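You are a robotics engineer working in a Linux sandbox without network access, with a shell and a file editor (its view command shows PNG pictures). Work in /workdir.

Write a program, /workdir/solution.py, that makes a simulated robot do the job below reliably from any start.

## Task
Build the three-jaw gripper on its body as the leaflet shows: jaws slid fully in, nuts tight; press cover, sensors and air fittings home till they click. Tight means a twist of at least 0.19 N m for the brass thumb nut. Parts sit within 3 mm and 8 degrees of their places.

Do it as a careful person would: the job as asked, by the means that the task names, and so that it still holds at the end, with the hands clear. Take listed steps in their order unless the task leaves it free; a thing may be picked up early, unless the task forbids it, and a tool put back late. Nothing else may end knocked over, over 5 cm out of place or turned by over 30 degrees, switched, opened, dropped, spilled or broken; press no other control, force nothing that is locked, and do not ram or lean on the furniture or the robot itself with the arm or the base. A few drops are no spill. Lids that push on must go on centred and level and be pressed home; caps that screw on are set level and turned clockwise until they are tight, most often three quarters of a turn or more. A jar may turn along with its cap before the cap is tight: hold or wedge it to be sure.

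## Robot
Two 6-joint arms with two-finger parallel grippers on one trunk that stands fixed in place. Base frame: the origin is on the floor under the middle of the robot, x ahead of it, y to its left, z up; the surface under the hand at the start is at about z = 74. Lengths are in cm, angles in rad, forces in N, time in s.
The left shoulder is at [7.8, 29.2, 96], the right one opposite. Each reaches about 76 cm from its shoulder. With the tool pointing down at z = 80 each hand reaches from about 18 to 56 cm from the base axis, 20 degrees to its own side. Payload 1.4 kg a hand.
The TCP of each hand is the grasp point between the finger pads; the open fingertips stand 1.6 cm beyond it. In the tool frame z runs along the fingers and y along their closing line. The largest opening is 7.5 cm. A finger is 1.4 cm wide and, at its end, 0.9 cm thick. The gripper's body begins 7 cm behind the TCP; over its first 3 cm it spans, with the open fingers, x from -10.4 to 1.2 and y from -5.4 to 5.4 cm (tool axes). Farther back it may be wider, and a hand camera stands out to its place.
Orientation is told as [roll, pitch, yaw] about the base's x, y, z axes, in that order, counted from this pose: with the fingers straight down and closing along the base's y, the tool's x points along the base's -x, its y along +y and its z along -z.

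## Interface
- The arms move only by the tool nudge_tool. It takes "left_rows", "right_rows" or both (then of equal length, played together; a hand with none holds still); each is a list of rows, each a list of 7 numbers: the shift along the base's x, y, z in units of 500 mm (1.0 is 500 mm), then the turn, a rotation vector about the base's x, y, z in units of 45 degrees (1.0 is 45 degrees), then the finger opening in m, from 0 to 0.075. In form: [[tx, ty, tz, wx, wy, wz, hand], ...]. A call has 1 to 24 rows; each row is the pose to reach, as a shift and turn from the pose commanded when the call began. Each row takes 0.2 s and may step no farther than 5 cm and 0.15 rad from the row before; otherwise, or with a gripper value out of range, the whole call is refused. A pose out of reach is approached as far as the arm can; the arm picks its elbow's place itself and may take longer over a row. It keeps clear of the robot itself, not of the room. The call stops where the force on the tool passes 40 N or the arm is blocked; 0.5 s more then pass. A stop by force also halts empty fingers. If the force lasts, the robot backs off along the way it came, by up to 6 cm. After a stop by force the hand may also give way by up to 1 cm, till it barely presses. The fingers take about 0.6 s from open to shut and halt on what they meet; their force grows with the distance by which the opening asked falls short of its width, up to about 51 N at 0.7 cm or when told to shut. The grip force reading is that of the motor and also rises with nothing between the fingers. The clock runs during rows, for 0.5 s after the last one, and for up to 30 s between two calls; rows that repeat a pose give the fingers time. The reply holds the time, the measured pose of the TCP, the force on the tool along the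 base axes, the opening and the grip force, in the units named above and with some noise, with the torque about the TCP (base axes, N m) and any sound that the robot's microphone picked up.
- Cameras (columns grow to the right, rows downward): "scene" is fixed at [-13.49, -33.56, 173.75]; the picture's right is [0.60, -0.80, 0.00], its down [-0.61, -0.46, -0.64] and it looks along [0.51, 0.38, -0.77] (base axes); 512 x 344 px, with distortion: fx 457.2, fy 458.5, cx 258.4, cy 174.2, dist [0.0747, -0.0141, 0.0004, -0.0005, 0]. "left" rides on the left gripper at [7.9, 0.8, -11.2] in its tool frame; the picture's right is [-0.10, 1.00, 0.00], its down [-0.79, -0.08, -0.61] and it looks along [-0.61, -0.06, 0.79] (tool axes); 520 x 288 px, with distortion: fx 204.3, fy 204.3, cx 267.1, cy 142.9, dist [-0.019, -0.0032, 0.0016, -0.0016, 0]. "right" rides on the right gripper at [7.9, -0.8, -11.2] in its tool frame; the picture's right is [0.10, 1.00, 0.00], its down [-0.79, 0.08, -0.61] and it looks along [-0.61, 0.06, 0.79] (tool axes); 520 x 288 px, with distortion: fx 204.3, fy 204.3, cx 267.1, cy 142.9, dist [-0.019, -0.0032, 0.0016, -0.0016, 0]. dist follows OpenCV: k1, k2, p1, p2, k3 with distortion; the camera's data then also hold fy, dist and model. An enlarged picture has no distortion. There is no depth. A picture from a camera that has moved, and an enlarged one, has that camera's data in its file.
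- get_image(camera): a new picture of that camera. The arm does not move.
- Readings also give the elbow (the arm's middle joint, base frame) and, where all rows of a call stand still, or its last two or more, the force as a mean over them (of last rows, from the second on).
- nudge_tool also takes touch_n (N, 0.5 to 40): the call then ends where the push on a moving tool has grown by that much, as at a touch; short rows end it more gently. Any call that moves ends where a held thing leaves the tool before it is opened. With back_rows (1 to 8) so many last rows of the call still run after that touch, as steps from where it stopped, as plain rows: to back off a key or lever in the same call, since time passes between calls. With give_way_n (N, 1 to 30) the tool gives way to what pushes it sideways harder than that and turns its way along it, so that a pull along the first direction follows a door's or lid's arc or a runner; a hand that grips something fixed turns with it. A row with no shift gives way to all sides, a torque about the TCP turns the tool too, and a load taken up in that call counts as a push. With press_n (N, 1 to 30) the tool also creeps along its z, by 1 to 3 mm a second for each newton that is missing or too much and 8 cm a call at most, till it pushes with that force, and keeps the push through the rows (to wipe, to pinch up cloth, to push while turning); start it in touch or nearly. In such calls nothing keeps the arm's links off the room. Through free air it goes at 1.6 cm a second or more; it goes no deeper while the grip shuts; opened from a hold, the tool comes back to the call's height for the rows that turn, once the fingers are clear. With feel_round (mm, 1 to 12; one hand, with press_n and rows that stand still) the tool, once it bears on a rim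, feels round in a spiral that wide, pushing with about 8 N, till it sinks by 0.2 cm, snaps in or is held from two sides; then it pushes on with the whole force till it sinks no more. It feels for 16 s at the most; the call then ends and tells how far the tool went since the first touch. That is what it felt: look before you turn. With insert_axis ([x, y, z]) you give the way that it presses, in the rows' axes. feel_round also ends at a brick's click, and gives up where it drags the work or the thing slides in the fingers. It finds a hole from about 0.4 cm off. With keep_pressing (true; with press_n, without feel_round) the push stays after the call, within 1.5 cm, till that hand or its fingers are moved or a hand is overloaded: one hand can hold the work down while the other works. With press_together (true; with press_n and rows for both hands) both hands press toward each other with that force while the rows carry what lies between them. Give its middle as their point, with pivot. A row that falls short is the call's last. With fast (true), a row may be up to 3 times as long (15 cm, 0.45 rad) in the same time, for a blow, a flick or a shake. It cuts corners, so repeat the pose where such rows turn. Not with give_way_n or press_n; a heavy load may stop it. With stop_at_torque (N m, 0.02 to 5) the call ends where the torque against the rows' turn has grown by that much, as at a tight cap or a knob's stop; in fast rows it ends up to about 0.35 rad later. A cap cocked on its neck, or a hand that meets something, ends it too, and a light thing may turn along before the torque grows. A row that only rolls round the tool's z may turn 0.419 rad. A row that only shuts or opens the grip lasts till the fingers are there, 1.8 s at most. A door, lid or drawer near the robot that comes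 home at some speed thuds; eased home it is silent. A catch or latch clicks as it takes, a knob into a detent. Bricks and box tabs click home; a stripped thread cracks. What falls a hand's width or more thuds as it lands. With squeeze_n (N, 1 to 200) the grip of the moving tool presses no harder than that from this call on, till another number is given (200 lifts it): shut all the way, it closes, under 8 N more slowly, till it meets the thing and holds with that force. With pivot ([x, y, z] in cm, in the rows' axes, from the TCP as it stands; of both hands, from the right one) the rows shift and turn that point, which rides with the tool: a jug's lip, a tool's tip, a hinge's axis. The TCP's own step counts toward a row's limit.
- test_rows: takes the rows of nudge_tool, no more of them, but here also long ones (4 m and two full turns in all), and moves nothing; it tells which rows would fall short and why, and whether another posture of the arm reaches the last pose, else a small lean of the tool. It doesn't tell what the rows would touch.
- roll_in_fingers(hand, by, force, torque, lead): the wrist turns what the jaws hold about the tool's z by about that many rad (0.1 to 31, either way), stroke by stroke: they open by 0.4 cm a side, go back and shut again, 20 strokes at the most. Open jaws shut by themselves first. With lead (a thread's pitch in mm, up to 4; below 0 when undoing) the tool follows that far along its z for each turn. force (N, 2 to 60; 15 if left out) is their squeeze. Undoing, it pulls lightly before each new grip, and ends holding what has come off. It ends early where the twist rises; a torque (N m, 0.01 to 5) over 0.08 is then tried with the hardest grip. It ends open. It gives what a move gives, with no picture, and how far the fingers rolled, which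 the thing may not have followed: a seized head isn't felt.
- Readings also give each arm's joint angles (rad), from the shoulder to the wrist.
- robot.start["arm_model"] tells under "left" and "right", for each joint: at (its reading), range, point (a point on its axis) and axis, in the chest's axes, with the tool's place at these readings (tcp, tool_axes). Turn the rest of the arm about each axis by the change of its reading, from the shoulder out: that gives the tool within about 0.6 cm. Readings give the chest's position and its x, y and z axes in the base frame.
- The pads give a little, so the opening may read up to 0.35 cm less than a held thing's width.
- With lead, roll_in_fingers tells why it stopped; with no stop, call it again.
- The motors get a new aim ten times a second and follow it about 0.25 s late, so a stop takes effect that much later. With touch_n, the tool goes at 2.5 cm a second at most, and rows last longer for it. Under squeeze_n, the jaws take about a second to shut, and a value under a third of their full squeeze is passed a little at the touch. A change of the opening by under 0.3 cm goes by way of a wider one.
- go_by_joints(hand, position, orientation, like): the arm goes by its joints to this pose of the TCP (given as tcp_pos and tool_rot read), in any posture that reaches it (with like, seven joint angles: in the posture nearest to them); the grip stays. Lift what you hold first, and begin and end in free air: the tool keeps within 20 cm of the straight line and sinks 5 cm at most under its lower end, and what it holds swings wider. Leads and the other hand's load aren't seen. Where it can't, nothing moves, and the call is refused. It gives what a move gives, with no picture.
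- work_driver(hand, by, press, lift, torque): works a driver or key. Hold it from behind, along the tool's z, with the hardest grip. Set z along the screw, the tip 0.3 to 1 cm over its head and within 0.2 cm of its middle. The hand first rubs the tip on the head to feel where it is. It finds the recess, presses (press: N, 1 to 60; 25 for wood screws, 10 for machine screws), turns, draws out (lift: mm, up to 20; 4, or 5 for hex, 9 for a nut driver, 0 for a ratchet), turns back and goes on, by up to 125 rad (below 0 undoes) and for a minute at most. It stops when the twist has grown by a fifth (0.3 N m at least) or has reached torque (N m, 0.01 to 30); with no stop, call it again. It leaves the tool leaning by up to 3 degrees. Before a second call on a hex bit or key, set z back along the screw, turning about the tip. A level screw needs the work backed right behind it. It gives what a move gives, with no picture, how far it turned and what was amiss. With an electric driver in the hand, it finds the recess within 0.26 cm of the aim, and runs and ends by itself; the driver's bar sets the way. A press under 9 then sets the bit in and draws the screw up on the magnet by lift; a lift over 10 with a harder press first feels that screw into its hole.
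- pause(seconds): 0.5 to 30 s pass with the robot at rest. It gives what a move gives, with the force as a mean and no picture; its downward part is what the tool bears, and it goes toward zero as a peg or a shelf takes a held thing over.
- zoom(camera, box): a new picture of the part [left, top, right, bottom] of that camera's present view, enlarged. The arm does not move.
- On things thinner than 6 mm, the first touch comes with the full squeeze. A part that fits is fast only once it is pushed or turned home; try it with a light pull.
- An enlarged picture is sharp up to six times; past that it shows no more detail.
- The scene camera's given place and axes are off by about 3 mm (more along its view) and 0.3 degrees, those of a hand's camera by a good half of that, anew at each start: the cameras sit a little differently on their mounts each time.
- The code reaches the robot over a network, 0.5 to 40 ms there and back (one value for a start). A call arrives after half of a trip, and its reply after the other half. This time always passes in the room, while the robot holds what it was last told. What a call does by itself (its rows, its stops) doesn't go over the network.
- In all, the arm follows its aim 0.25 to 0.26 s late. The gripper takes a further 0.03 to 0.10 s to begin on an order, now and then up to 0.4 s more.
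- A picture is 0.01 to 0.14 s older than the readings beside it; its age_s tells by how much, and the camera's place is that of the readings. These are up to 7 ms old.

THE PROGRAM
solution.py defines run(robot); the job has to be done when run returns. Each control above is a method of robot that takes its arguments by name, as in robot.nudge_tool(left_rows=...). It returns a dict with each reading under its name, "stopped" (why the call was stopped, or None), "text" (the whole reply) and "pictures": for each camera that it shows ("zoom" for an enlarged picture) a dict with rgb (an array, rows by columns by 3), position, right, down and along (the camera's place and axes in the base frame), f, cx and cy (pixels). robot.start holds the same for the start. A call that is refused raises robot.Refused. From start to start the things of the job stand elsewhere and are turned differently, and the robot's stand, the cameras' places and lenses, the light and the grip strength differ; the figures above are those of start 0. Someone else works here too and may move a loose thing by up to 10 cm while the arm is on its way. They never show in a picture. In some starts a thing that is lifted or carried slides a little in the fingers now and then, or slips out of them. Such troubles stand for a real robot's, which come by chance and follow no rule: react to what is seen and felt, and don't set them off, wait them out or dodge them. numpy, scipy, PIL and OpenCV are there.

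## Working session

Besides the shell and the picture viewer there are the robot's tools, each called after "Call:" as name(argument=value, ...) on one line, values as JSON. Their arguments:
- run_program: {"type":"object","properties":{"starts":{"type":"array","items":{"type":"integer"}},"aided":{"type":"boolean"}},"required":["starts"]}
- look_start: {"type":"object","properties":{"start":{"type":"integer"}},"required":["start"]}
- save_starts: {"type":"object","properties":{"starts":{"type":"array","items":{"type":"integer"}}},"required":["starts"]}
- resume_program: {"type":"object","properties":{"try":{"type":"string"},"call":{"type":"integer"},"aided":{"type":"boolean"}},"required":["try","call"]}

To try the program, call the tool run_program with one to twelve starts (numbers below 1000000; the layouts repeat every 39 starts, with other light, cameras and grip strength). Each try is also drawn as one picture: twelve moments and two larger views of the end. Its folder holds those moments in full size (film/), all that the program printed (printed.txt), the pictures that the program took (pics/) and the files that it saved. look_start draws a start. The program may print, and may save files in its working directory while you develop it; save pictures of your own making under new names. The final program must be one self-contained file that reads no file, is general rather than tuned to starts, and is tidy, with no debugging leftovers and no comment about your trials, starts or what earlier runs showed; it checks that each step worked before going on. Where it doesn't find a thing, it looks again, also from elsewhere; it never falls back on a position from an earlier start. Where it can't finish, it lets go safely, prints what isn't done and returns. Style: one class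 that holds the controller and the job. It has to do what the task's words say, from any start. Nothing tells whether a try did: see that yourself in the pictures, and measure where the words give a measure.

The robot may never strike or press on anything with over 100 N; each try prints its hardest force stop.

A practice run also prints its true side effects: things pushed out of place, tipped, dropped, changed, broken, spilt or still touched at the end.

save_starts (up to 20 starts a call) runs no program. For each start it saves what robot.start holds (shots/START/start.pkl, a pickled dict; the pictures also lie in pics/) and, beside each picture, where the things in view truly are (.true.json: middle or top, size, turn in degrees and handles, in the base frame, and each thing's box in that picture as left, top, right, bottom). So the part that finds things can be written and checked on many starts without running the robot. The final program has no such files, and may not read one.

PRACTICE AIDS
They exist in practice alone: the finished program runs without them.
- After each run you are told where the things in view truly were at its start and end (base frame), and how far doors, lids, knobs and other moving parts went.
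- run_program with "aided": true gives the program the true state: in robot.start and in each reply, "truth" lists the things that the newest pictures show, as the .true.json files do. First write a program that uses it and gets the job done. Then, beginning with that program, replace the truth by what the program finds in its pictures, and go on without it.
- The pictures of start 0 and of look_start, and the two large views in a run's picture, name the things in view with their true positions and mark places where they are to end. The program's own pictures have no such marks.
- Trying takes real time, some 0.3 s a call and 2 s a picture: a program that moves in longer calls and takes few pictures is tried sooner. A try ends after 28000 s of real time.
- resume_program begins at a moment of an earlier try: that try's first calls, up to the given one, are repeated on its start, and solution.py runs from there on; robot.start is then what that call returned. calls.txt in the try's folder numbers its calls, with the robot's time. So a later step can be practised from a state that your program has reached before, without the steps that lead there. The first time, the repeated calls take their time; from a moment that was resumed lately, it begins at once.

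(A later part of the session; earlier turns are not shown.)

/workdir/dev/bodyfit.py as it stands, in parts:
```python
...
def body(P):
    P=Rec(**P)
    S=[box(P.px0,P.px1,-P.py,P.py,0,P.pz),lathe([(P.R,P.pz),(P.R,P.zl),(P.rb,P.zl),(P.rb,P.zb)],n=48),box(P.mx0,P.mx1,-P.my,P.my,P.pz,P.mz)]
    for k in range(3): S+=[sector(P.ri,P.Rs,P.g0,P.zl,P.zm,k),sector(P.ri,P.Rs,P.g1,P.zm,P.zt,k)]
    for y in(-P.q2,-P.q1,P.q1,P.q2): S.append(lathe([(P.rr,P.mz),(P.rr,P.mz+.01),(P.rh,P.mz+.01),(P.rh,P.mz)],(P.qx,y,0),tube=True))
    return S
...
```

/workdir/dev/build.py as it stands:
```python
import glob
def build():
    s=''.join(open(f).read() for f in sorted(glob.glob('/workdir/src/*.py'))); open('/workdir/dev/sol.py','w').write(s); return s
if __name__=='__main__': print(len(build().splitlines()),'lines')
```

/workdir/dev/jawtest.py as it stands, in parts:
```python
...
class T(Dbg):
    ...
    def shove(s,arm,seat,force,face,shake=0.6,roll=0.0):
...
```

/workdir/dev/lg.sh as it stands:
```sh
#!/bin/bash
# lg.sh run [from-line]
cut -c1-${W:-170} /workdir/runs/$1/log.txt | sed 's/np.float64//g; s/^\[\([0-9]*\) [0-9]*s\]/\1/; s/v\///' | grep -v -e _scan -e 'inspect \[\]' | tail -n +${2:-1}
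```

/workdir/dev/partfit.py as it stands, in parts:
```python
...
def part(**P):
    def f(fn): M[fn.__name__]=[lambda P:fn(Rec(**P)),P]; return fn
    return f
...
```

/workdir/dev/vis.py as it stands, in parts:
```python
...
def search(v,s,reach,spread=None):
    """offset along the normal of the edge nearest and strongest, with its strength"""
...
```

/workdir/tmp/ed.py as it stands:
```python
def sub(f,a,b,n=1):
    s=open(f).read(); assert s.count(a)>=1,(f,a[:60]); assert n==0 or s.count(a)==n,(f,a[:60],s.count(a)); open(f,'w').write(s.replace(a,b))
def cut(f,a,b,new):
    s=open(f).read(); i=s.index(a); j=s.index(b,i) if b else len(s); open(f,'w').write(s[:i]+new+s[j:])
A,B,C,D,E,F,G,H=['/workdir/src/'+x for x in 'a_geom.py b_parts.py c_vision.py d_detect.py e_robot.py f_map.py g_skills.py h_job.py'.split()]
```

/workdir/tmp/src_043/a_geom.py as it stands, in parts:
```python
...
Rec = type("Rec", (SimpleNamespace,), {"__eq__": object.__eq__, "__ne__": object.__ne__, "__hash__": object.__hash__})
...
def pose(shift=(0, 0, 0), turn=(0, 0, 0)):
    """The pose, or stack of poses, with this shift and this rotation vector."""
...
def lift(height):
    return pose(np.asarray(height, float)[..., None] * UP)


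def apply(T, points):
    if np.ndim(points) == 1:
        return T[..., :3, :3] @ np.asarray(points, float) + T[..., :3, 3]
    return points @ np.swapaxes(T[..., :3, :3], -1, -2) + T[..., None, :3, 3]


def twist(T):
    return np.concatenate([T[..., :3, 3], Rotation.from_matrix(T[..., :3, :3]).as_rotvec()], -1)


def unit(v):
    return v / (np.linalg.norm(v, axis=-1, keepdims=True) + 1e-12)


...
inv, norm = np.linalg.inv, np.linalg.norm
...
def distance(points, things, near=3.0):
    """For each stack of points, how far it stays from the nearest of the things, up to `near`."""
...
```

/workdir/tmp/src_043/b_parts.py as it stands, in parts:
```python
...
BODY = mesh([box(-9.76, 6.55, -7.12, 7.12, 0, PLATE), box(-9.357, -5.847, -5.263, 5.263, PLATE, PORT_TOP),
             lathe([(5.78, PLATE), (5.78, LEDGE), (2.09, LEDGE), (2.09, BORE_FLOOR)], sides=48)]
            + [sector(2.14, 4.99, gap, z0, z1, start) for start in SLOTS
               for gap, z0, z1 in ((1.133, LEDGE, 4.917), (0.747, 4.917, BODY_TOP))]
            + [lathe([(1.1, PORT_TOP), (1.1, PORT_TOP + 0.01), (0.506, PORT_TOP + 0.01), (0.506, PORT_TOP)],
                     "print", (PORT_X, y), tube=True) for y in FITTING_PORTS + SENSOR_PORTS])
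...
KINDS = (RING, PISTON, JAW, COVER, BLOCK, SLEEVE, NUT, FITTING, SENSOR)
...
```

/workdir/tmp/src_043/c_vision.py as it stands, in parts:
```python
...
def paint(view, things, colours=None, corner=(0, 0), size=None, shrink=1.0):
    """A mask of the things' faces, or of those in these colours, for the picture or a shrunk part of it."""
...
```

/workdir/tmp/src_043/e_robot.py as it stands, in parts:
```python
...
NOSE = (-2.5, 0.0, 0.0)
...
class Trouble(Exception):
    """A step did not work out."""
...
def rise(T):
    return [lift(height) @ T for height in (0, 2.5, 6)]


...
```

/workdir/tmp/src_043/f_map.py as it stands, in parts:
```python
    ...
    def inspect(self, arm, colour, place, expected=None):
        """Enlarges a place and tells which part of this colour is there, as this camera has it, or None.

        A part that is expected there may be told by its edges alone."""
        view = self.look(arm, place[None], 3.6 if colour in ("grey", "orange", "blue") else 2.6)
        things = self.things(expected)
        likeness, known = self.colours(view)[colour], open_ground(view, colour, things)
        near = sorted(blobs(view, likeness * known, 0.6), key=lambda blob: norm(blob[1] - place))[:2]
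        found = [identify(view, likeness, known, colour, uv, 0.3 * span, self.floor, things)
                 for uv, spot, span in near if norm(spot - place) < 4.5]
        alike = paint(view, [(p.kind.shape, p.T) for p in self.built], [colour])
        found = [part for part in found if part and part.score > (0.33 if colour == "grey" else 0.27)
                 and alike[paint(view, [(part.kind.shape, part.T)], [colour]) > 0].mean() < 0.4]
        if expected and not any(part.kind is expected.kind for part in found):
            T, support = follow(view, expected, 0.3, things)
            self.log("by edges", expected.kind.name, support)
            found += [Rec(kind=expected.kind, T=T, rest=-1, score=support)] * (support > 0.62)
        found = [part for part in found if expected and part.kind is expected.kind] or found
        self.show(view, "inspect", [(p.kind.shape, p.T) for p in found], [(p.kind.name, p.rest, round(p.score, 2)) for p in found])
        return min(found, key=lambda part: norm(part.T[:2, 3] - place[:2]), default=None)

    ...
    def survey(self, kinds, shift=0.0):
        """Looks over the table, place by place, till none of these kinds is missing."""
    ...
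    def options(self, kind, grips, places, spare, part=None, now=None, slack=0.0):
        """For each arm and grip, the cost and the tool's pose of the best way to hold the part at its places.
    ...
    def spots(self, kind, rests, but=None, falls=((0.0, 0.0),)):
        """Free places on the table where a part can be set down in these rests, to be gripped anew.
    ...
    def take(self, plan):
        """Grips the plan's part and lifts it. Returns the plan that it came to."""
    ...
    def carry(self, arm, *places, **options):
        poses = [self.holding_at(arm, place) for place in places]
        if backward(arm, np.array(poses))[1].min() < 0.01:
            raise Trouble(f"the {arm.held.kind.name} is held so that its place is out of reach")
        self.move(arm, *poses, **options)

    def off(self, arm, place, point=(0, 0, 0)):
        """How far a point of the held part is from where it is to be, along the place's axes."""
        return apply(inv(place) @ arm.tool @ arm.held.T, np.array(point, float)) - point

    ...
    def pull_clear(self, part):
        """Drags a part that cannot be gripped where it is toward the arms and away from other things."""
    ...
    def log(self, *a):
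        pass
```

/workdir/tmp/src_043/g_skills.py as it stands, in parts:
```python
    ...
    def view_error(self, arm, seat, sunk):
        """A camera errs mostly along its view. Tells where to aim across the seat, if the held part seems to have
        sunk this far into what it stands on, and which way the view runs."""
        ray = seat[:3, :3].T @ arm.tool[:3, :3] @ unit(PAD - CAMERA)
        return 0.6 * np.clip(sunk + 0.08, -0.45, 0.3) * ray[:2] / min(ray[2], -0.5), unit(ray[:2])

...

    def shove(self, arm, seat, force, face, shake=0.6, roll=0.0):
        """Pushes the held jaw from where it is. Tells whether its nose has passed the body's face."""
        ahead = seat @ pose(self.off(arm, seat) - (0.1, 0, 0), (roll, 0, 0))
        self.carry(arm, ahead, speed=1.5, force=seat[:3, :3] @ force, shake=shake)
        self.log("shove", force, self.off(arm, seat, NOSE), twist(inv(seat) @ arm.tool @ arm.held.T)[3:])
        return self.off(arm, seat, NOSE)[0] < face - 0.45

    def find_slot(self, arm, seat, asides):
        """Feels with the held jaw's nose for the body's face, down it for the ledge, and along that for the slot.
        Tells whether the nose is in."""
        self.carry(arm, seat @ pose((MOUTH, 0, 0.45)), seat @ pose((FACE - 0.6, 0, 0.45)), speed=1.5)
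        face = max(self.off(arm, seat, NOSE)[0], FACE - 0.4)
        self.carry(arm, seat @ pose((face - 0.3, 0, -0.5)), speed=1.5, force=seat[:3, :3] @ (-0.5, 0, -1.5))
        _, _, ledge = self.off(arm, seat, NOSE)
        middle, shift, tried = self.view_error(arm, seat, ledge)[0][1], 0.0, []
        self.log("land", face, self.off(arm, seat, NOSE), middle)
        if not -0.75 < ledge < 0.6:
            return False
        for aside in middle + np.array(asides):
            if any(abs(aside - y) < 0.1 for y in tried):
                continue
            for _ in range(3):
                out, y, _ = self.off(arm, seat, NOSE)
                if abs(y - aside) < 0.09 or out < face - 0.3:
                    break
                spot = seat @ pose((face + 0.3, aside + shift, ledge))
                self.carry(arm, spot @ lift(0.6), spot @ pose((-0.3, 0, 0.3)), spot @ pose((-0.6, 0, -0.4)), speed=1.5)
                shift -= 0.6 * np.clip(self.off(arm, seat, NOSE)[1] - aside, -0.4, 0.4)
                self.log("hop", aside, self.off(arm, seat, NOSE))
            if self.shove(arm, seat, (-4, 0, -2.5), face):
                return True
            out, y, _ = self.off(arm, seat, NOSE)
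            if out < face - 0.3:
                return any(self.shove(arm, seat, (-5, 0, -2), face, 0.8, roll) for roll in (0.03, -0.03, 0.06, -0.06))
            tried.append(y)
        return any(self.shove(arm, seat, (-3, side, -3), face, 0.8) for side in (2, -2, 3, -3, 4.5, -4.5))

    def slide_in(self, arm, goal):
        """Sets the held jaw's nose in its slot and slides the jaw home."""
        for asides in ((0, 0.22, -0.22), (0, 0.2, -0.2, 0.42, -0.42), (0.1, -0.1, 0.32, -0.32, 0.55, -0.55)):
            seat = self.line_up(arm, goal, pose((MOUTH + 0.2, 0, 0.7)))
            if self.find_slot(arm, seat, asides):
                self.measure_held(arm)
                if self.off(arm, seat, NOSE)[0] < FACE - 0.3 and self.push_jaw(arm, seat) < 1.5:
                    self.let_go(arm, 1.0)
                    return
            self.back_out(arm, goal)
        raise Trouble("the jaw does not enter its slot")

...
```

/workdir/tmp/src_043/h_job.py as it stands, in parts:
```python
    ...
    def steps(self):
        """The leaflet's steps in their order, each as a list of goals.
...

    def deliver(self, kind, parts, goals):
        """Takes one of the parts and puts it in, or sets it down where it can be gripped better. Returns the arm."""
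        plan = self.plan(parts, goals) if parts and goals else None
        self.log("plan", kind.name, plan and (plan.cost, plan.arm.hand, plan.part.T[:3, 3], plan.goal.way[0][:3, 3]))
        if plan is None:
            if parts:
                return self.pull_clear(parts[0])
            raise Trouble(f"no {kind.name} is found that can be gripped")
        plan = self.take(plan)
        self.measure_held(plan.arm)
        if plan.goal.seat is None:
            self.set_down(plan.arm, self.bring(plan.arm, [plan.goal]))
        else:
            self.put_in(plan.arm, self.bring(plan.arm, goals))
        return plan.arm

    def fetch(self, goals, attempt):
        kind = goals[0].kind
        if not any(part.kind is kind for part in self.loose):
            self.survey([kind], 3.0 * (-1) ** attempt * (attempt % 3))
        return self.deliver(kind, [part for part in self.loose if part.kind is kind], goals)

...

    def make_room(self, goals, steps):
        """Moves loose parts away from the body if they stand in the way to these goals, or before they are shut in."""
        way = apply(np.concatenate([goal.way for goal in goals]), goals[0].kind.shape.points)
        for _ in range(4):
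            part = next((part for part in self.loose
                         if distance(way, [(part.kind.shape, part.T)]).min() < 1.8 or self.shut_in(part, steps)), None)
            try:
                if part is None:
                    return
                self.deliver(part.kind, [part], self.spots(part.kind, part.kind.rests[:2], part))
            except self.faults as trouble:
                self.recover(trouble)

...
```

```bash
cd /workdir/tmp && cat > p52.py <<'E'
from ed import *
cut(G,'    def shove(self','    def find_slot','''    def shove(self, arm, seat, force, shake=0.6):
        """Pushes the held jaw from where it is. Returns how far out its nose then seems."""
        ahead = seat @ pose(self.off(arm, seat) - (0.1, 0, 0))
        self.carry(arm, ahead, speed=1.5, force=seat[:3, :3] @ force, shake=shake)
        self.log("shove", force, self.off(arm, seat, NOSE), twist(inv(seat) @ arm.tool @ arm.held.T)[3:])
        return self.off(arm, seat, NOSE)[0]

''')
cut(G,'        for aside in middle + np.array(asides):','    def slide_in','''        entered = face - 0.55  # a push on the face itself bends the arm by less than this
        for aside in middle + np.copysign(1, middle) * np.array(asides):
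            if any(abs(aside - y) < 0.1 for y in tried):
                continue
            for _ in range(3):
                out, y, _ = self.off(arm, seat, NOSE)
                if abs(y - aside) < 0.09 or out < entered:
                    break
                spot = seat @ pose((face + 0.3, aside + shift, ledge))
                self.carry(arm, spot @ lift(0.6), spot @ pose((-0.3, 0, 0.3)), spot @ pose((-0.6, 0, -0.4)), speed=1.5)
                shift -= 0.6 * np.clip(self.off(arm, seat, NOSE)[1] - aside, -0.4, 0.4)
                self.log("hop", aside, self.off(arm, seat, NOSE))
            if self.shove(arm, seat, (-4, 0, -2.5)) < entered:
                return True
            tried.append(self.off(arm, seat, NOSE)[1])
        return any(self.shove(arm, seat, (-3, side, -3), 0.8) < entered for side in (2, -2, 3, -3, 4.5, -4.5))

''')
sub(G,'for asides in ((0, 0.22, -0.22), (0, 0.2, -0.2, 0.42, -0.42), (0.1, -0.1, 0.32, -0.32, 0.55, -0.55)):',
      'for asides in ((0, 0.22, -0.22, 0.44), (0, 0.2, -0.2, 0.42, -0.42), (0.1, -0.1, 0.32, -0.32, 0.55, -0.55)):')
sub(G,'min(ray[2], -0.5), unit(ray[:2])','min(ray[2], -0.35), unit(ray[:2])')
E
python3 p52.py; cd ..; for r in 043_start140 044_start142; do W=150 dev/lg.sh $r | grep -B9 -A1 'did not close' | cut -c1-150; done; W=150 dev/lg.sh 043_start135 | grep -B12 -A6 'TROUBLE'; W=150 dev/lg.sh 043_start146 | grep -B12 -A8 'TROUBLE'
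```

```text
144 080_done ring 0.711 [ 0.    -0.028  0.026 -0.013 -0.023  0.   ]
144 STEP DONE ring
144 shut in sensor 4.675 4.69
144 plan piston ((1.134185680852922), 'left', array([37.362, 23.009, 73.801]), array([44.119,  5.056, 77.55 ]))
150 083_inspect [('piston', 0, 0.68)]
154 084_between 0.61 [-0.021 -0.125  0.092] [0.002 0.003 0.005]
156 reach [0.014 0.103 0.001]
157 085_between 0.546 [0.015 0.058 0.087] [ 0.004  0.002 -0.002]
158 gripped piston left 2.64 1.18 pitch 5.512
158 TROUBLE the fingers did not close on the piston
164 plan piston ((1.1430326261893127), 'left', array([37.518, 22.788, 73.422]), array([44.119,  5.056, 77.55 ]))
172 081_held 0.845 0.847 [ 0.05   0.002 -0.009  0.015 -0.002  0.036] [0.092 0.002 1.208]
172 bring 0.26 [32. -4. 74.]
178 set down [0.096 0.038 0.115] [-0.7  0.4  4.5]
181 plan jaw ((0.746893774175181), 'left', array([44.622, 39.868, 73.308]), array([47.211, -1.771, 78.274]))
189 085_inspect [('jaw', 0, 0.53)]
193 086_between 0.629 [-0.075 -0.005  0.1  ] [0.007 0.01  0.016]
195 reach [ 0.056 -0.064  0.057]
196 087_between 0.614 [ 0.004 -0.025 -0.111] [-0.002  0.001 -0.002]
197 gripped jaw left 0.01 0.6 pitch 23.387
197 TROUBLE the fingers did not close on the jaw
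201 plan jaw ((1.0033274732411985), 'left', array([43.757, 39.456, 74.105]), array([47.211, -1.771, 78.274]))
1119 gripped nut left 2.34 2.4 pitch 43.06
1129 405_body 0.577 [-0.043  0.06  -0.001  0.008 -0.004  0.012]
1129 406_stack 0.785 [ 0.066 -0.094 -0.032  0.003 -0.001 -0.002]
1129 407_done nut 0.869 [-0.02  -0.008  0.215 -0.006  0.014 -0.   ]
1130 reach [-0.037 -0.017  0.072]
1131 gripped nut left 2.33 2.4 pitch 43.138
1141 408_body 0.571 [-0.049  0.054  0.061  0.01  -0.006  0.008]
1141 409_stack 0.778 [ 0.078 -0.085 -0.027  0.002 -0.    -0.004]
1141 410_done nut 0.822 [-0.026  0.009  0.184 -0.009  0.016 -0.   ]
1142 reach [ 0.122 -0.043  0.508]
1143 reach [ 0.031 -0.141  0.316]
1144 reach [-0.214  0.253 -1.16 ]
1144 TROUBLE the left hand does not get to its place
1153 412_body 0.795 [-0.085  0.102  0.015 -0.003  0.003  0.005]
1153 413_stack 0.788 [ 0.119 -0.041 -0.015  0.003 -0.001  0.002]
1153 414_done nut 0.903 [-0.12  -0.022  0.334 -0.023  0.024  0.   ]
1153 stroke right 25 25.783
1156 415_body 0.625 [ 0.235  0.155  0.089  0.017 -0.005 -0.002]
1156 416_stack 0.735 [ 0.142  0.005 -0.004  0.001  0.002  0.003]
1048 twist 28 0.328 0.228
1049 twist 29 0.397 0.297
1050 twist 30 0.413 0.313
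1051 twist 31 0.469 0.369
1057 396_body 0.562 [-0.15   0.195  0.222  0.015  0.006 -0.002]
1057 397_stack 0.548 [ 0.075  0.027 -0.008 -0.001 -0.001 -0.008]
1057 398_done nut 0.791 [-0.052  0.111  0.014  0.005  0.035  0.   ]
1057 STEP DONE nut
1057 plan fitting None
1061 by edges fitting 0.09
1065 by edges fitting 0.253
1071 by edges fitting 0.0
1071 TROUBLE the fitting is no longer where it was
1076 plan fitting ((0.7835443086162308), 'right', array([ 31.815, -28.897,  73.777]), array([31.111, -3.662, 75.94 ]))
1082 410_inspect [('fitting', 0, 0.58)]
1086 411_between 0.688 [0.015 0.156 0.001] [ 0.007  0.003 -0.006]
1088 reach [-0.076 -0.    -0.007]
1089 412_between 0.729 [-0.055 -0.001  0.029] [ 0.001  0.001 -0.012]
1090 gripped fitting right 1.33 1.5 pitch 18.616
1092 413_held 0.757 0.759 [-0.042  0.007  0.046  0.005 -0.012  0.09 ] [0.01  0.007 1.011]
1092 bring 0.313 [31.111 -3.662 75.94 ]
```

```bash
cd /workdir && W=170 dev/lg.sh 043_start146 | grep -E "fitting" | head -30; grep -n "by edges" -A1 runs/043_start146/log.txt | tail -8 | cut -c1-120; python3 - <<'E'
import json,glob
for f in glob.glob('/workdir/shots/34/pics/*.true.json')+glob.glob('/workdir/shots/29/pics/*.true.json'):
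    for t in json.load(open(f)):
        if 'fitting' in t['name'] and '/29/' in f: print(f[-20:],t['centre'])
E
```

```text
52 024_inspect [('fitting', 0, 0.48)]
53 025_inspect [('fitting', 0, 0.58)]
70 038_inspect [('fitting', 1, 0.41)]
106 shut in fitting inf inf
134 shut in fitting inf inf
165 shut in fitting inf inf
309 shut in fitting inf inf
340 shut in fitting inf inf
457 shut in fitting inf inf
550 shut in fitting inf inf
1057 plan fitting None
1061 by edges fitting 0.09
1065 by edges fitting 0.253
1071 by edges fitting 0.0
1071 TROUBLE the fitting is no longer where it was
1076 plan fitting ((0.7835443086162308), 'right', array([ 31.815, -28.897,  73.777]), array([31.111, -3.662, 75.94 ]))
1082 410_inspect [('fitting', 0, 0.58)]
1090 gripped fitting right 1.33 1.5 pitch 18.616
1108 419_done fitting 0.733 [ 0.016 -0.028  0.051 -0.     0.002 -0.   ]
1108 plan fitting ((1.0532814533089234), 'right', array([ 25.781, -21.87 ,  74.069]), array([31.107, -6.262, 75.94 ]))
1116 424_inspect [('fitting', 0, 0.62)]
1124 gripped fitting right 1.36 1.5 pitch 17.336
1141 433_done fitting 0.724 [ 0.005 -0.017  0.044  0.006 -0.003 -0.   ]
1141 STEP DONE fitting
648:[1061 1608s] by edges fitting 0.09
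649-[1061 1608s] v/400_inspect []
--
651:[1065 1612s] by edges fitting 0.253
652-[1065 1612s] v/402_inspect []
--
656:[1071 1615s] by edges fitting 0.0
657-[1071 1615s] v/406_inspect []Traceback (most recent call last):
  File "<stdin>", line 4, in <module>
TypeError: string indices must be integers, not 'str'
```

```bash
cd /workdir && python3 dev/v.py 3 0.5 '043_start146/v/038_inspect*' '043_start146/v/037*' '043_start146/v/400_inspect*' '044_start142/v/08[5-7]*'; cat src/d_detect.py; cat src/c_vision.py | sed -n '1,400p' | grep -n "def "
```

```text
6
def table_tone(view, things):
    """The commonest tone where the view shows the table in front of the robot, or None."""
    i, j = np.mgrid[2:view.size[0]:5, 2:view.size[1]:5].reshape(2, -1)
    x, y, _ = ground(view, np.c_[i, j], TABLE).T
    free = (x > 20) & (x < 70) & (np.abs(y) < 50) & (grown(paint(view, [*view.covers, *things]), 4)[j, i] == 0)
    samples = tones(view)[j[free], i[free]]
    samples = samples[samples[:, 1] - samples[:, 0] < -0.08]
    return np.median(samples, 0) if len(samples) > 500 else None


def colour_match(view, likeness, known, kind, T, reach):
    """Slides the part over the picture to where its colour fills it and ends at its rim."""
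    middle = apply(T, kind.shape.middle)
    per_cm = view.K[0, 0] / apply(inv(view.T), middle)[2]
    shrink = max(1.0, per_cm / 8)
    rim, margin = max(2, int(0.35 * per_cm / shrink)), int(reach * per_cm / shrink)
    uv = pixels(view, apply(T, kind.shape.points))
    corner, size = uv.min(0) - (rim + 1) * shrink, (np.ptp(uv, axis=0) / shrink).astype(int) + 2 * rim + 3
    body = paint(view, [(kind.shape, T)], [kind.colour], corner, size, shrink)
    around = grown(body, rim) - body
    warp = np.c_[np.eye(2) * shrink, corner + (0.5 - margin) * shrink - 0.5]
    seen, alike = [cv2.warpAffine(m, warp, tuple(size + 2 * margin), flags=cv2.INTER_LINEAR | cv2.WARP_INVERSE_MAP)
                   for m in (known, likeness * known)]
    shown, filled, spilt = [cv2.matchTemplate(m, t.astype(np.float32), cv2.TM_CCORR)
                            for m, t in ((seen, body), (alike, body), (alike, around))]
    match = (filled - 0.3 * (shown - filled)) / (shown + spilt + 0.3 * (body.sum() - shown) + 1)
    _, best, _, at = cv2.minMaxLoc(match)
    return best, shifted(view, T, kind.shape.middle, (np.array(at) - margin) * shrink)


def colour_guesses(view, likeness, known, kind, uv, reach, floor):
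    """For each way that the part can rest, the turns at which its colour best matches the picture round a pixel."""
    coloured = kind.shape.points[kind.shape.faces[kind.shape.colours == kind.colour]].reshape(-1, 3)
    centre = np.median(coloured, 0) if kind is JAW else (coloured.min(0) + coloured.max(0)) / 2
    for number, rest in enumerate(kind.rests):
        matches = []
        for yaw in [0.0] if kind.axial and abs(rest[2, 2]) > 0.99 else np.arange(0, 2 * np.pi, np.pi / 9):
            T = about(2, yaw) @ rest
            middle = apply(T, centre)
            T = pose(ground(view, uv, floor(ground(view, uv, TABLE + PLATE + middle[2])) + middle[2]) - middle) @ T
            matches.append((*colour_match(view, likeness, known, kind, T, reach), kind, number))
        yield from sorted(matches, key=lambda m: -m[0])[:3 if number else 6]


def identify(view, likeness, known, colour, uv, reach, floor, things):
    """The part of this colour that best explains the picture round a pixel, as a record, or None."""
    guesses = [guess for kind in KINDS if kind.colour == colour
               for guess in colour_guesses(view, likeness, known, kind, uv, reach, floor)]
    fits, top = [], max(guess[0] for guess in guesses)
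    for match, T, kind, number in guesses:
        if match < max(0.25, top - 0.2):
            continue
        rest, eye, middle = kind.rests[number], view.T[:3, 3], apply(T, kind.shape.middle)
        height = apply(rest, kind.shape.middle)[2]
        height += floor(ground(view, pixels(view, middle), TABLE + PLATE + height))
        T = pose((middle - eye) * (height - middle[2]) / (middle[2] - eye[2])) @ T
        tilt = 0.06 if number else 0.012
        sigma = np.abs(np.r_[rest[:3, :3].T @ (1, 1, 0.3), rest[:3, :3].T @ (tilt, tilt, 0.3)])
        far = max(3, int(0.35 * view.K[0, 0] / norm(middle - eye)))
        T, support = track(view, kind.shape, T, sigma, things, (far, (far + 2) // 2, 2, 2), max(1.5, far / 3))
        score = support * colour_match(view, likeness, known, kind, T, 0)[0] - 0.05 * (number > 0)
        fits.append(Rec(kind=kind, T=T, rest=number, score=score, sigma=sigma))
    fits = sorted(fits, key=lambda fit: -fit.score)[:3]
    for fit in (fit for fit in fits if fit.score > max(0.12, fits[0].score - 0.12) or fit is fits[0]):
        fit.T, support = polish(view, fit.kind.shape, fit.T, fit.sigma, things)
        fit.score = support * colour_match(view, likeness, known, fit.kind, fit.T, 0)[0] - 0.05 * (fit.rest > 0)
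    return max(fits, key=lambda fit: fit.score, default=None)


def follow(view, part, slack, things):
    """The pose of a part that is known to within this slack, and the share of its edges that the view bears out."""
    shape = part.kind.shape
    last, tilt = (righted(part.T, shape.middle, UP), 0.004) if part.T[2, 2] > 0.995 else (part.T, 0.04)
    sigma = np.r_[[slack] * 3, np.abs(last[:3, :3].T @ (tilt, tilt, 0.05))]
    fits = [track(view, shape, T, sigma, things, (10, 6, 4, 3, 2), prior=last)
            for T in [last] + slide(view, shape, [last], 50, things)]
    return polish(view, shape, max(fits, key=lambda fit: fit[1])[0], sigma, things, last)


def open_ground(view, colour, things):
    """Where in the picture this colour would tell of a loose part."""
    masking = [(shape, T) for shape, T in things if colour == "grey" or {colour, "print"} & set(shape.colours)]
    blocked = paint(view, masking, None if colour == "grey" else [colour, "print"]) | paint(view, view.covers)
    return 1 - grown(blocked, 1 + view.K[0, 0] / 250).astype(np.float32)


def blobs(view, likeness, least):
    """Patches of a colour that are about a part's size, as their pixel, their place and their span."""
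    mask = cv2.morphologyEx((likeness > 0.5).astype(np.uint8), cv2.MORPH_OPEN, np.ones((2, 2)))
    _, _, boxes, centres = cv2.connectedComponentsWithStats(mask)
    for size, uv in zip(boxes[1:], centres[1:]):
        place = ground(view, uv, TABLE + 1.2)
        per_cm = view.K[0, 0] / apply(inv(view.T), place)[2]
        area, span = size[4] / per_cm ** 2, size[2:4].max() / per_cm
        if per_cm > 3 and least < area < 50 and span < 14 and 16 < place[0] < 85 and abs(place[1]) < 66:
            yield uv, place, span


9:def make_view(picture):
20:def pixels(view, points):
25:def inside(view, uv, margin=0):
29:def ground(view, uv, height):
35:def facing(view, shape, T):
40:def hidden(view, points, things):
62:def outline(view, shape, T, others=(), step=4.0, creases=True):
78:def nearest_edges(view, uv, normals, reach):
96:def track(view, shape, T, sigma, others=(), reaches=(8, 5, 3, 2), step=4.0, prior=None, creases=True):
123:def polish(view, shape, T, sigma, others=(), prior=None):
137:def edge_maps(view, shrink):
147:def direction_bins(normals):
151:def shifted(view, T, point, shift):
157:def slide(view, shape, guesses, reach, others=(), shrink=2, keep=3):
173:def sweep(view, shape, xs, ys, yaws, others=(), keep=4):
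190:def clipped(polygon):
201:def paint(view, things, colours=None, corner=(0, 0), size=None, shrink=1.0):
203:    def project(local):
223:def grown(mask, by):
227:def tones(view):
233:def colour_maps(view, table):
```

View /workdir/tmp/m.png

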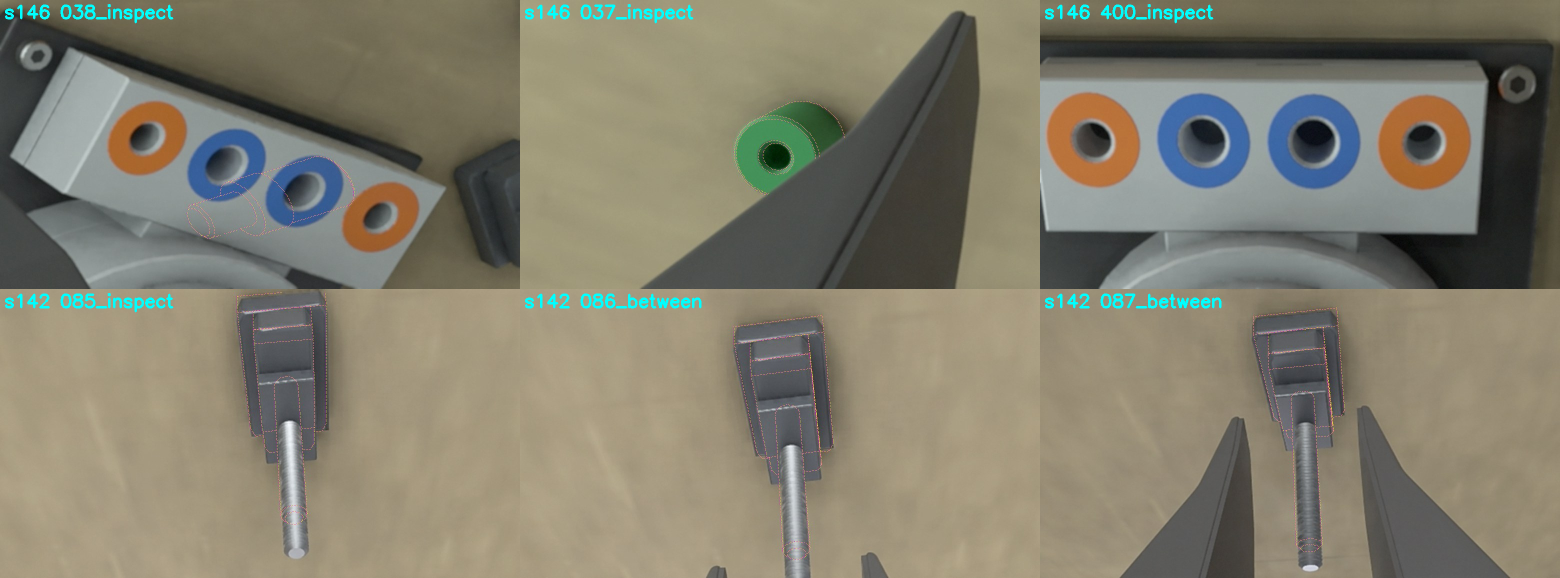

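```bash
cd /workdir/tmp && cat > p53.py <<'E'
from ed import *
sub(F,'''                 and alike[paint(view, [(part.kind.shape, part.T)], [colour]) > 0].mean() < 0.4]
''','''                 and alike[paint(view, [(part.kind.shape, part.T)], [colour]) > 0].mean() < 0.4
                 and distance(apply(part.T, part.kind.shape.middle)[None, None], [(BODY, self.body)])[0] > -0.2]
''')
cut(H,'    def deliver(self','        plan = self.take(plan)','''    def deliver(self, kind, parts, goals):
        """Takes one of the parts and puts it in, or sets it down where it can be gripped better. Failing that,
        it frees a part that cannot be gripped, or else the goal. Returns the arm."""
        plan = self.plan(parts, goals) if parts and goals else None
        self.log("plan", kind.name, plan and (plan.cost, plan.arm.hand, plan.part.T[:3, 3], plan.goal.way[0][:3, 3]))
        if plan is None:
            stuck = [part for part in parts if self.effort(part) == np.inf]
            if stuck:
                return self.pull_clear(stuck[0])
            if parts and goals and goals[0].seat is not None:
                return self.move_away(min(self.loose, key=lambda part: norm((part.T - goals[0].way[0])[:3, 3])))
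            raise Trouble(f"no {kind.name} is found that can be gripped and set down")
''')
cut(H,'    def fetch(self','    def make_room','''    def move_away(self, part):
        return self.deliver(part.kind, [part], self.spots(part.kind, part.kind.rests[:2], part))

    def fetch(self, goals, attempt):
        kind = goals[0].kind
        if not any(part.kind is kind for part in self.loose):
            self.survey([kind], 3.0 * (-1) ** attempt * (attempt % 3))
        return self.deliver(kind, [part for part in self.loose if part.kind is kind], goals)

    def effort(self, part):
        """The cost of the best grip on a loose part."""
        grips = self.grips(part.kind)
        return (self.options(part.kind, grips, rise(part.T), 1.2, part)[0] + grips.dislike).min()

    def shut_in(self, part, steps):
        """Whether a loose part will be hard to grip once all that goes before it is built."""
        if norm(part.T[:2, 3] - self.body[:2, 3]) > 15:
            return False
        built, now = self.built, self.effort(part)
        self.built = [Rec(kind=goal.kind, T=self.body @ goal.seat)
                      for goals in steps[:KINDS.index(part.kind)] for goal in goals]
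        later, self.built = self.effort(part), built
        self.log("shut in", part.kind.name, now, later) if later > 1.5 else None
        return later > now + 1.5

''')
sub(H,'''                self.deliver(part.kind, [part], self.spots(part.kind, part.kind.rests[:2], part))
            except''','''                self.move_away(part)
            except''')
E
python3 p53.py; cd ..; python3 dev/build.py; cat dev/offline.py | head -60; cat dev/release.py
```

```text
2074 lines
from bench import *
bodies=pickle.load(open('/workdir/tmp/bodies.pkl','rb'))
class Fake:
    Refused=Exception
    def __init__(s,n): s.start=start(n)
def world(n):
    s=Assembly(Fake(n)); b=np.array(bodies[n]); s.body=pose((*b[:2],TABLE),b[5]*UP); s.leaflet=pose((b[0]+21,b[1],TABLE))
    for th in truth(n):
        kind=[k for k in KINDS if k.name in th['name'].split()][0]
        rest=kind.rests[int(th['tilt']>20)]; T=about(2,np.radians(th['yaw']-90*(th['tilt']>20)))@rest
        c=np.array(th['centre']); T=pose((*(c-apply(T,kind.shape.middle))[:2],th['foot_top_z'][0]))@T
        s.loose.append(Rec(kind=kind,T=T))
    s.mark_field(); return s
def desc(p): return f"{p.arm.hand[0]}{p.cost:.1f}/{np.degrees(np.arcsin(-p.take[2,0])):.0f}"+('*' if p.goal.seat is None else '')
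if __name__=='__main__':
  for n in map(int,sys.argv[1:]):
    s=world(n); t0=time.process_time(); steps=s.steps(); out=[f'{n}: body {s.body[0,3]:.0f},{s.body[1,3]:.0f} n={len(s.loose)}']
    for goals in steps:
        kind=goals[0].kind; o=[]
        for _ in range(4):
            part=next((p for p in s.loose if s.shut_in(p,steps) or distance(apply(np.concatenate([g.way for g in goals]),kind.shape.points),[(p.kind.shape,p.T)]).min()<1.8),None)
            if not part: break
            p=s.plan([part],s.spots(part.kind,part.kind.rests[:2],part)); o.append('ROOM-'+part.kind.name+(desc(p) if p else 'NONE'))
            if p: part.T=p.goal.T
            else: break
        todo=list(goals)
        for _ in range(12):
            parts=[p for p in s.loose if p.kind is kind]
            if not todo: break
            if not parts:
                g=todo.pop(); s.built.append(Rec(kind=kind,T=s.body@g.seat,goal=g)); o.append('?'); continue
            p=s.plan(parts,todo)
            if p is None:
                o.append('NONE'+str(np.round(parts[0].T[:3,3]))); s.loose.remove(parts[0]); continue
            o.append(desc(p))
            if p.goal.seat is None: p.part.T=p.goal.T
            else:
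                s.loose.remove(p.part); todo.remove(p.goal); s.built.append(Rec(kind=kind,T=s.body@p.goal.seat,goal=p.goal))
                if kind is NUT: o.append('('+'|'.join(str(len(s.stroke(a,s.built[-1]))) for a in s.arms)+')')
        out.append(kind.name[:3].upper()+' '+' '.join(o))
    print(' '.join(out),f'[{time.process_time()-t0:.0f}s]',flush=True)
import ast,sys,re
sys.path.insert(0,'/workdir/dev')
from build import build
s=build(); tree=ast.parse(s); drop=set()
def dbg(e):
    if isinstance(e,ast.IfExp): return dbg(e.body)
    return isinstance(e,ast.Call) and isinstance(e.func,ast.Attribute) and e.func.attr in('show','log') and getattr(e.func.value,'id','')=='self'
for n in ast.walk(tree):
    if isinstance(n,ast.Expr) and dbg(n.value): drop|=set(range(n.lineno,n.end_lineno+1))
    if isinstance(n,ast.FunctionDef) and n.name in('show','log'): drop|=set(range(n.lineno-1,n.end_lineno+1))
out=''.join(l for k,l in enumerate(s.splitlines(True),1) if k not in drop)
out=out.replace('rest=-1, ','')
t=ast.parse(out)
open(sys.argv[1] if len(sys.argv)>1 else '/workdir/solution.py','w').write(out)
print(len(out.splitlines()),'lines; long:',[k for k,l in enumerate(out.splitlines(),1) if len(l)>120])
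# names that are never read
for f in ast.walk(t):
    if isinstance(f,ast.FunctionDef):
        st={n.id for n in ast.walk(f) if isinstance(n,ast.Name) and isinstance(n.ctx,ast.Store)}|{a.arg for a in f.args.args}
        ld={n.id for n in ast.walk(f) if isinstance(n,ast.Name) and isinstance(n.ctx,ast.Load)}
        u=st-ld-{'_','self'}
        if u: print('unused in',f.name,u)
names=re.findall(r'\w+',out)
for n in ast.walk(t):
    if isinstance(n,ast.FunctionDef) and names.count(n.name)<2: print('unused def',n.name)
for n in t.body:
    if isinstance(n,ast.Assign):
        for m in ast.walk(n.targets[0]):
            if isinstance(m,ast.Name) and names.count(m.id)<2: print('unused const',m.id)
```

```bash
cd /workdir && python3 - <<'E'
import glob,re
n=0
for d in sorted(glob.glob('runs/0[34]*_*')):
    try: L=open(d+'/log.txt').read().splitlines()
    except: continue
    g=None; n+=sum('gripped' in l and 'nut' not in l for l in L)
    for i,l in enumerate(L):
        if 'gripped' in l: g=i
        if 'TROUBLE' in l and ('slipped' in l or 'left the tool' in l or 'slid' in l) and g is not None:
            t=lambda s:int(re.search(r' (\d+)s\]',s).group(1))
            print(d[5:],L[g].split(']')[1][9:30],'dt',t(l)-t(L[g]),[x.split(']')[1].split()[0].split('_')[-1] for x in L[g+1:i]][-4:],l.split('TROUBLE')[1][:40]); g=None
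print(n)
E
```

```text
030_start12 jaw left 0.47 0.6 pit dt 1 []  the jaw has slipped out of the fingers
036_start75 jaw left 0.42 0.6 pit dt 1 []  the jaw has slipped out of the fingers
036_start75 jaw left 0.45 0.6 pit dt 1 []  the jaw has slipped out of the fingers
036_start77 piston left 1.06 1.18 dt 5 ['held', 'bring']  the left arm was stopped: stopped in ro
043_start136 jaw left 0.44 0.6 pit dt 1 []  the jaw has slipped out of the fingers
1183
```

```bash
cd /workdir && python3 dev/offline.py 31 37 | cut -c1-400; python3 dev/release.py && cp -r src tmp/src_045 && cp solution.py tmp/release_045.py && grep -n "#" solution.py | cut -c1-150 && grep -nE "open\(|pickle|truth|import " solution.py
```

```text
31: body 44,4 n=16 RIN l1.3/24 PIS l1.1/5 JAW l0.6/12 l0.7/18 l1.1/18 COV l1.8/12 BLO l0.9/12 l1.1/12 l4.7/24* l1.1/18 SLE l0.7/24 r0.7/24 r0.9/30 NUT l0.6/18 (40|25) r0.7/18 (39|39) l0.9/30 (35|23) FIT ? ? SEN l0.8/24 ? [3s]
37: body 44,11 n=16 RIN l1.4/24 PIS l1.0/5 JAW l0.7/12 l0.8/24 l1.0/12 COV l2.1/-15 BLO l0.9/12 l1.1/18 l0.9/5 SLE l0.6/18 l0.6/18 l0.7/24 NUT l0.7/18 (39|21) r0.8/24 (40|25) r1.2/36 (39|19) FIT ? ? SEN r0.7/18 ? [2s]
2033 lines; long: []
unused def run
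unused def __init__
24:# ---------------------------------------------------------------------------------------------------- poses
71:# ------------------------------------------------------------------------------------------------- the arms
72:# An arm has a base and joint offsets. Its joints truly stand off their readings by these offsets and by a sag; at
73:# the REFERENCE angles the tool is where it is read.
147:# --------------------------------------------------------------------------------------------------- shapes
148:# A solid's hull is a list of upright boxes with rounded corners: middle, half sizes, corner radius.
234:# ------------------------------------------------------------------------------------------------- the hand
235:# A finger looks like FINGER (sections along the tool's z: z, its two edges along x, its thickness) and touches
236:# things like STAIRS (boxes that reach back from z: z, the far edge along x, the thickness).
272:# ------------------------------------------------------------------------------------------------ the parts
273:# The body's frame: the origin on the table under the bore, x away from the ports.
358:# Where a part may be pinched: the pads' point on it, its width there, the turns about its axis (None: any) and the
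359:# fingers' pitches in degrees. The steep ones serve to turn round and stand up a part that has fallen over.
374:# --------------------------------------------------------------------------------------------------- vision
375:# A view has a camera pose T, a matrix K and an image. Things are pairs of a shape and its pose in the room.
718:# -------------------------------------------------------------------------------------------------- the job
720:STIFFNESS = np.array([80.0, 80.0, 80.0, 10.0, 10.0, 10.0])  # of the joints, in N m per rad
721:FRICTION = np.array([0.005, 0.014, 0.007, 0.006, 0.006, 0.006])  # how far each joint trails its aim
722:DITHER = np.array([-0.009, 0.024, -0.016, -0.013, 0.012, -0.012])  # a shake that just breaks the joints loose
725:MOUTH, FACE = 4.0, 3.5  # how far out of its seat a jaw stands with its nose before the slot, and at it
728:TIGHT = 0.19  # N m
780:    # ---- moving
945:    # ---- looking
1089:    # ---- keeping track of the loose parts
1168:    # ---- planning grips
1272:    # ---- taking
1518:    # ---- seeing the work
1593:    # ---- putting parts in
1697:        entered = face - 0.55  # a push on the face itself bends the arm by less than this
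1749:    # ---- finishing what has been put in
1868:    # ---- the steps
7:from contextlib import suppress
8:from functools import lru_cache
9:from itertools import product
10:from types import SimpleNamespace
12:import cv2
13:import numpy as np
14:from scipy.optimize import least_squares
15:from scipy.spatial.transform import Rotation
```

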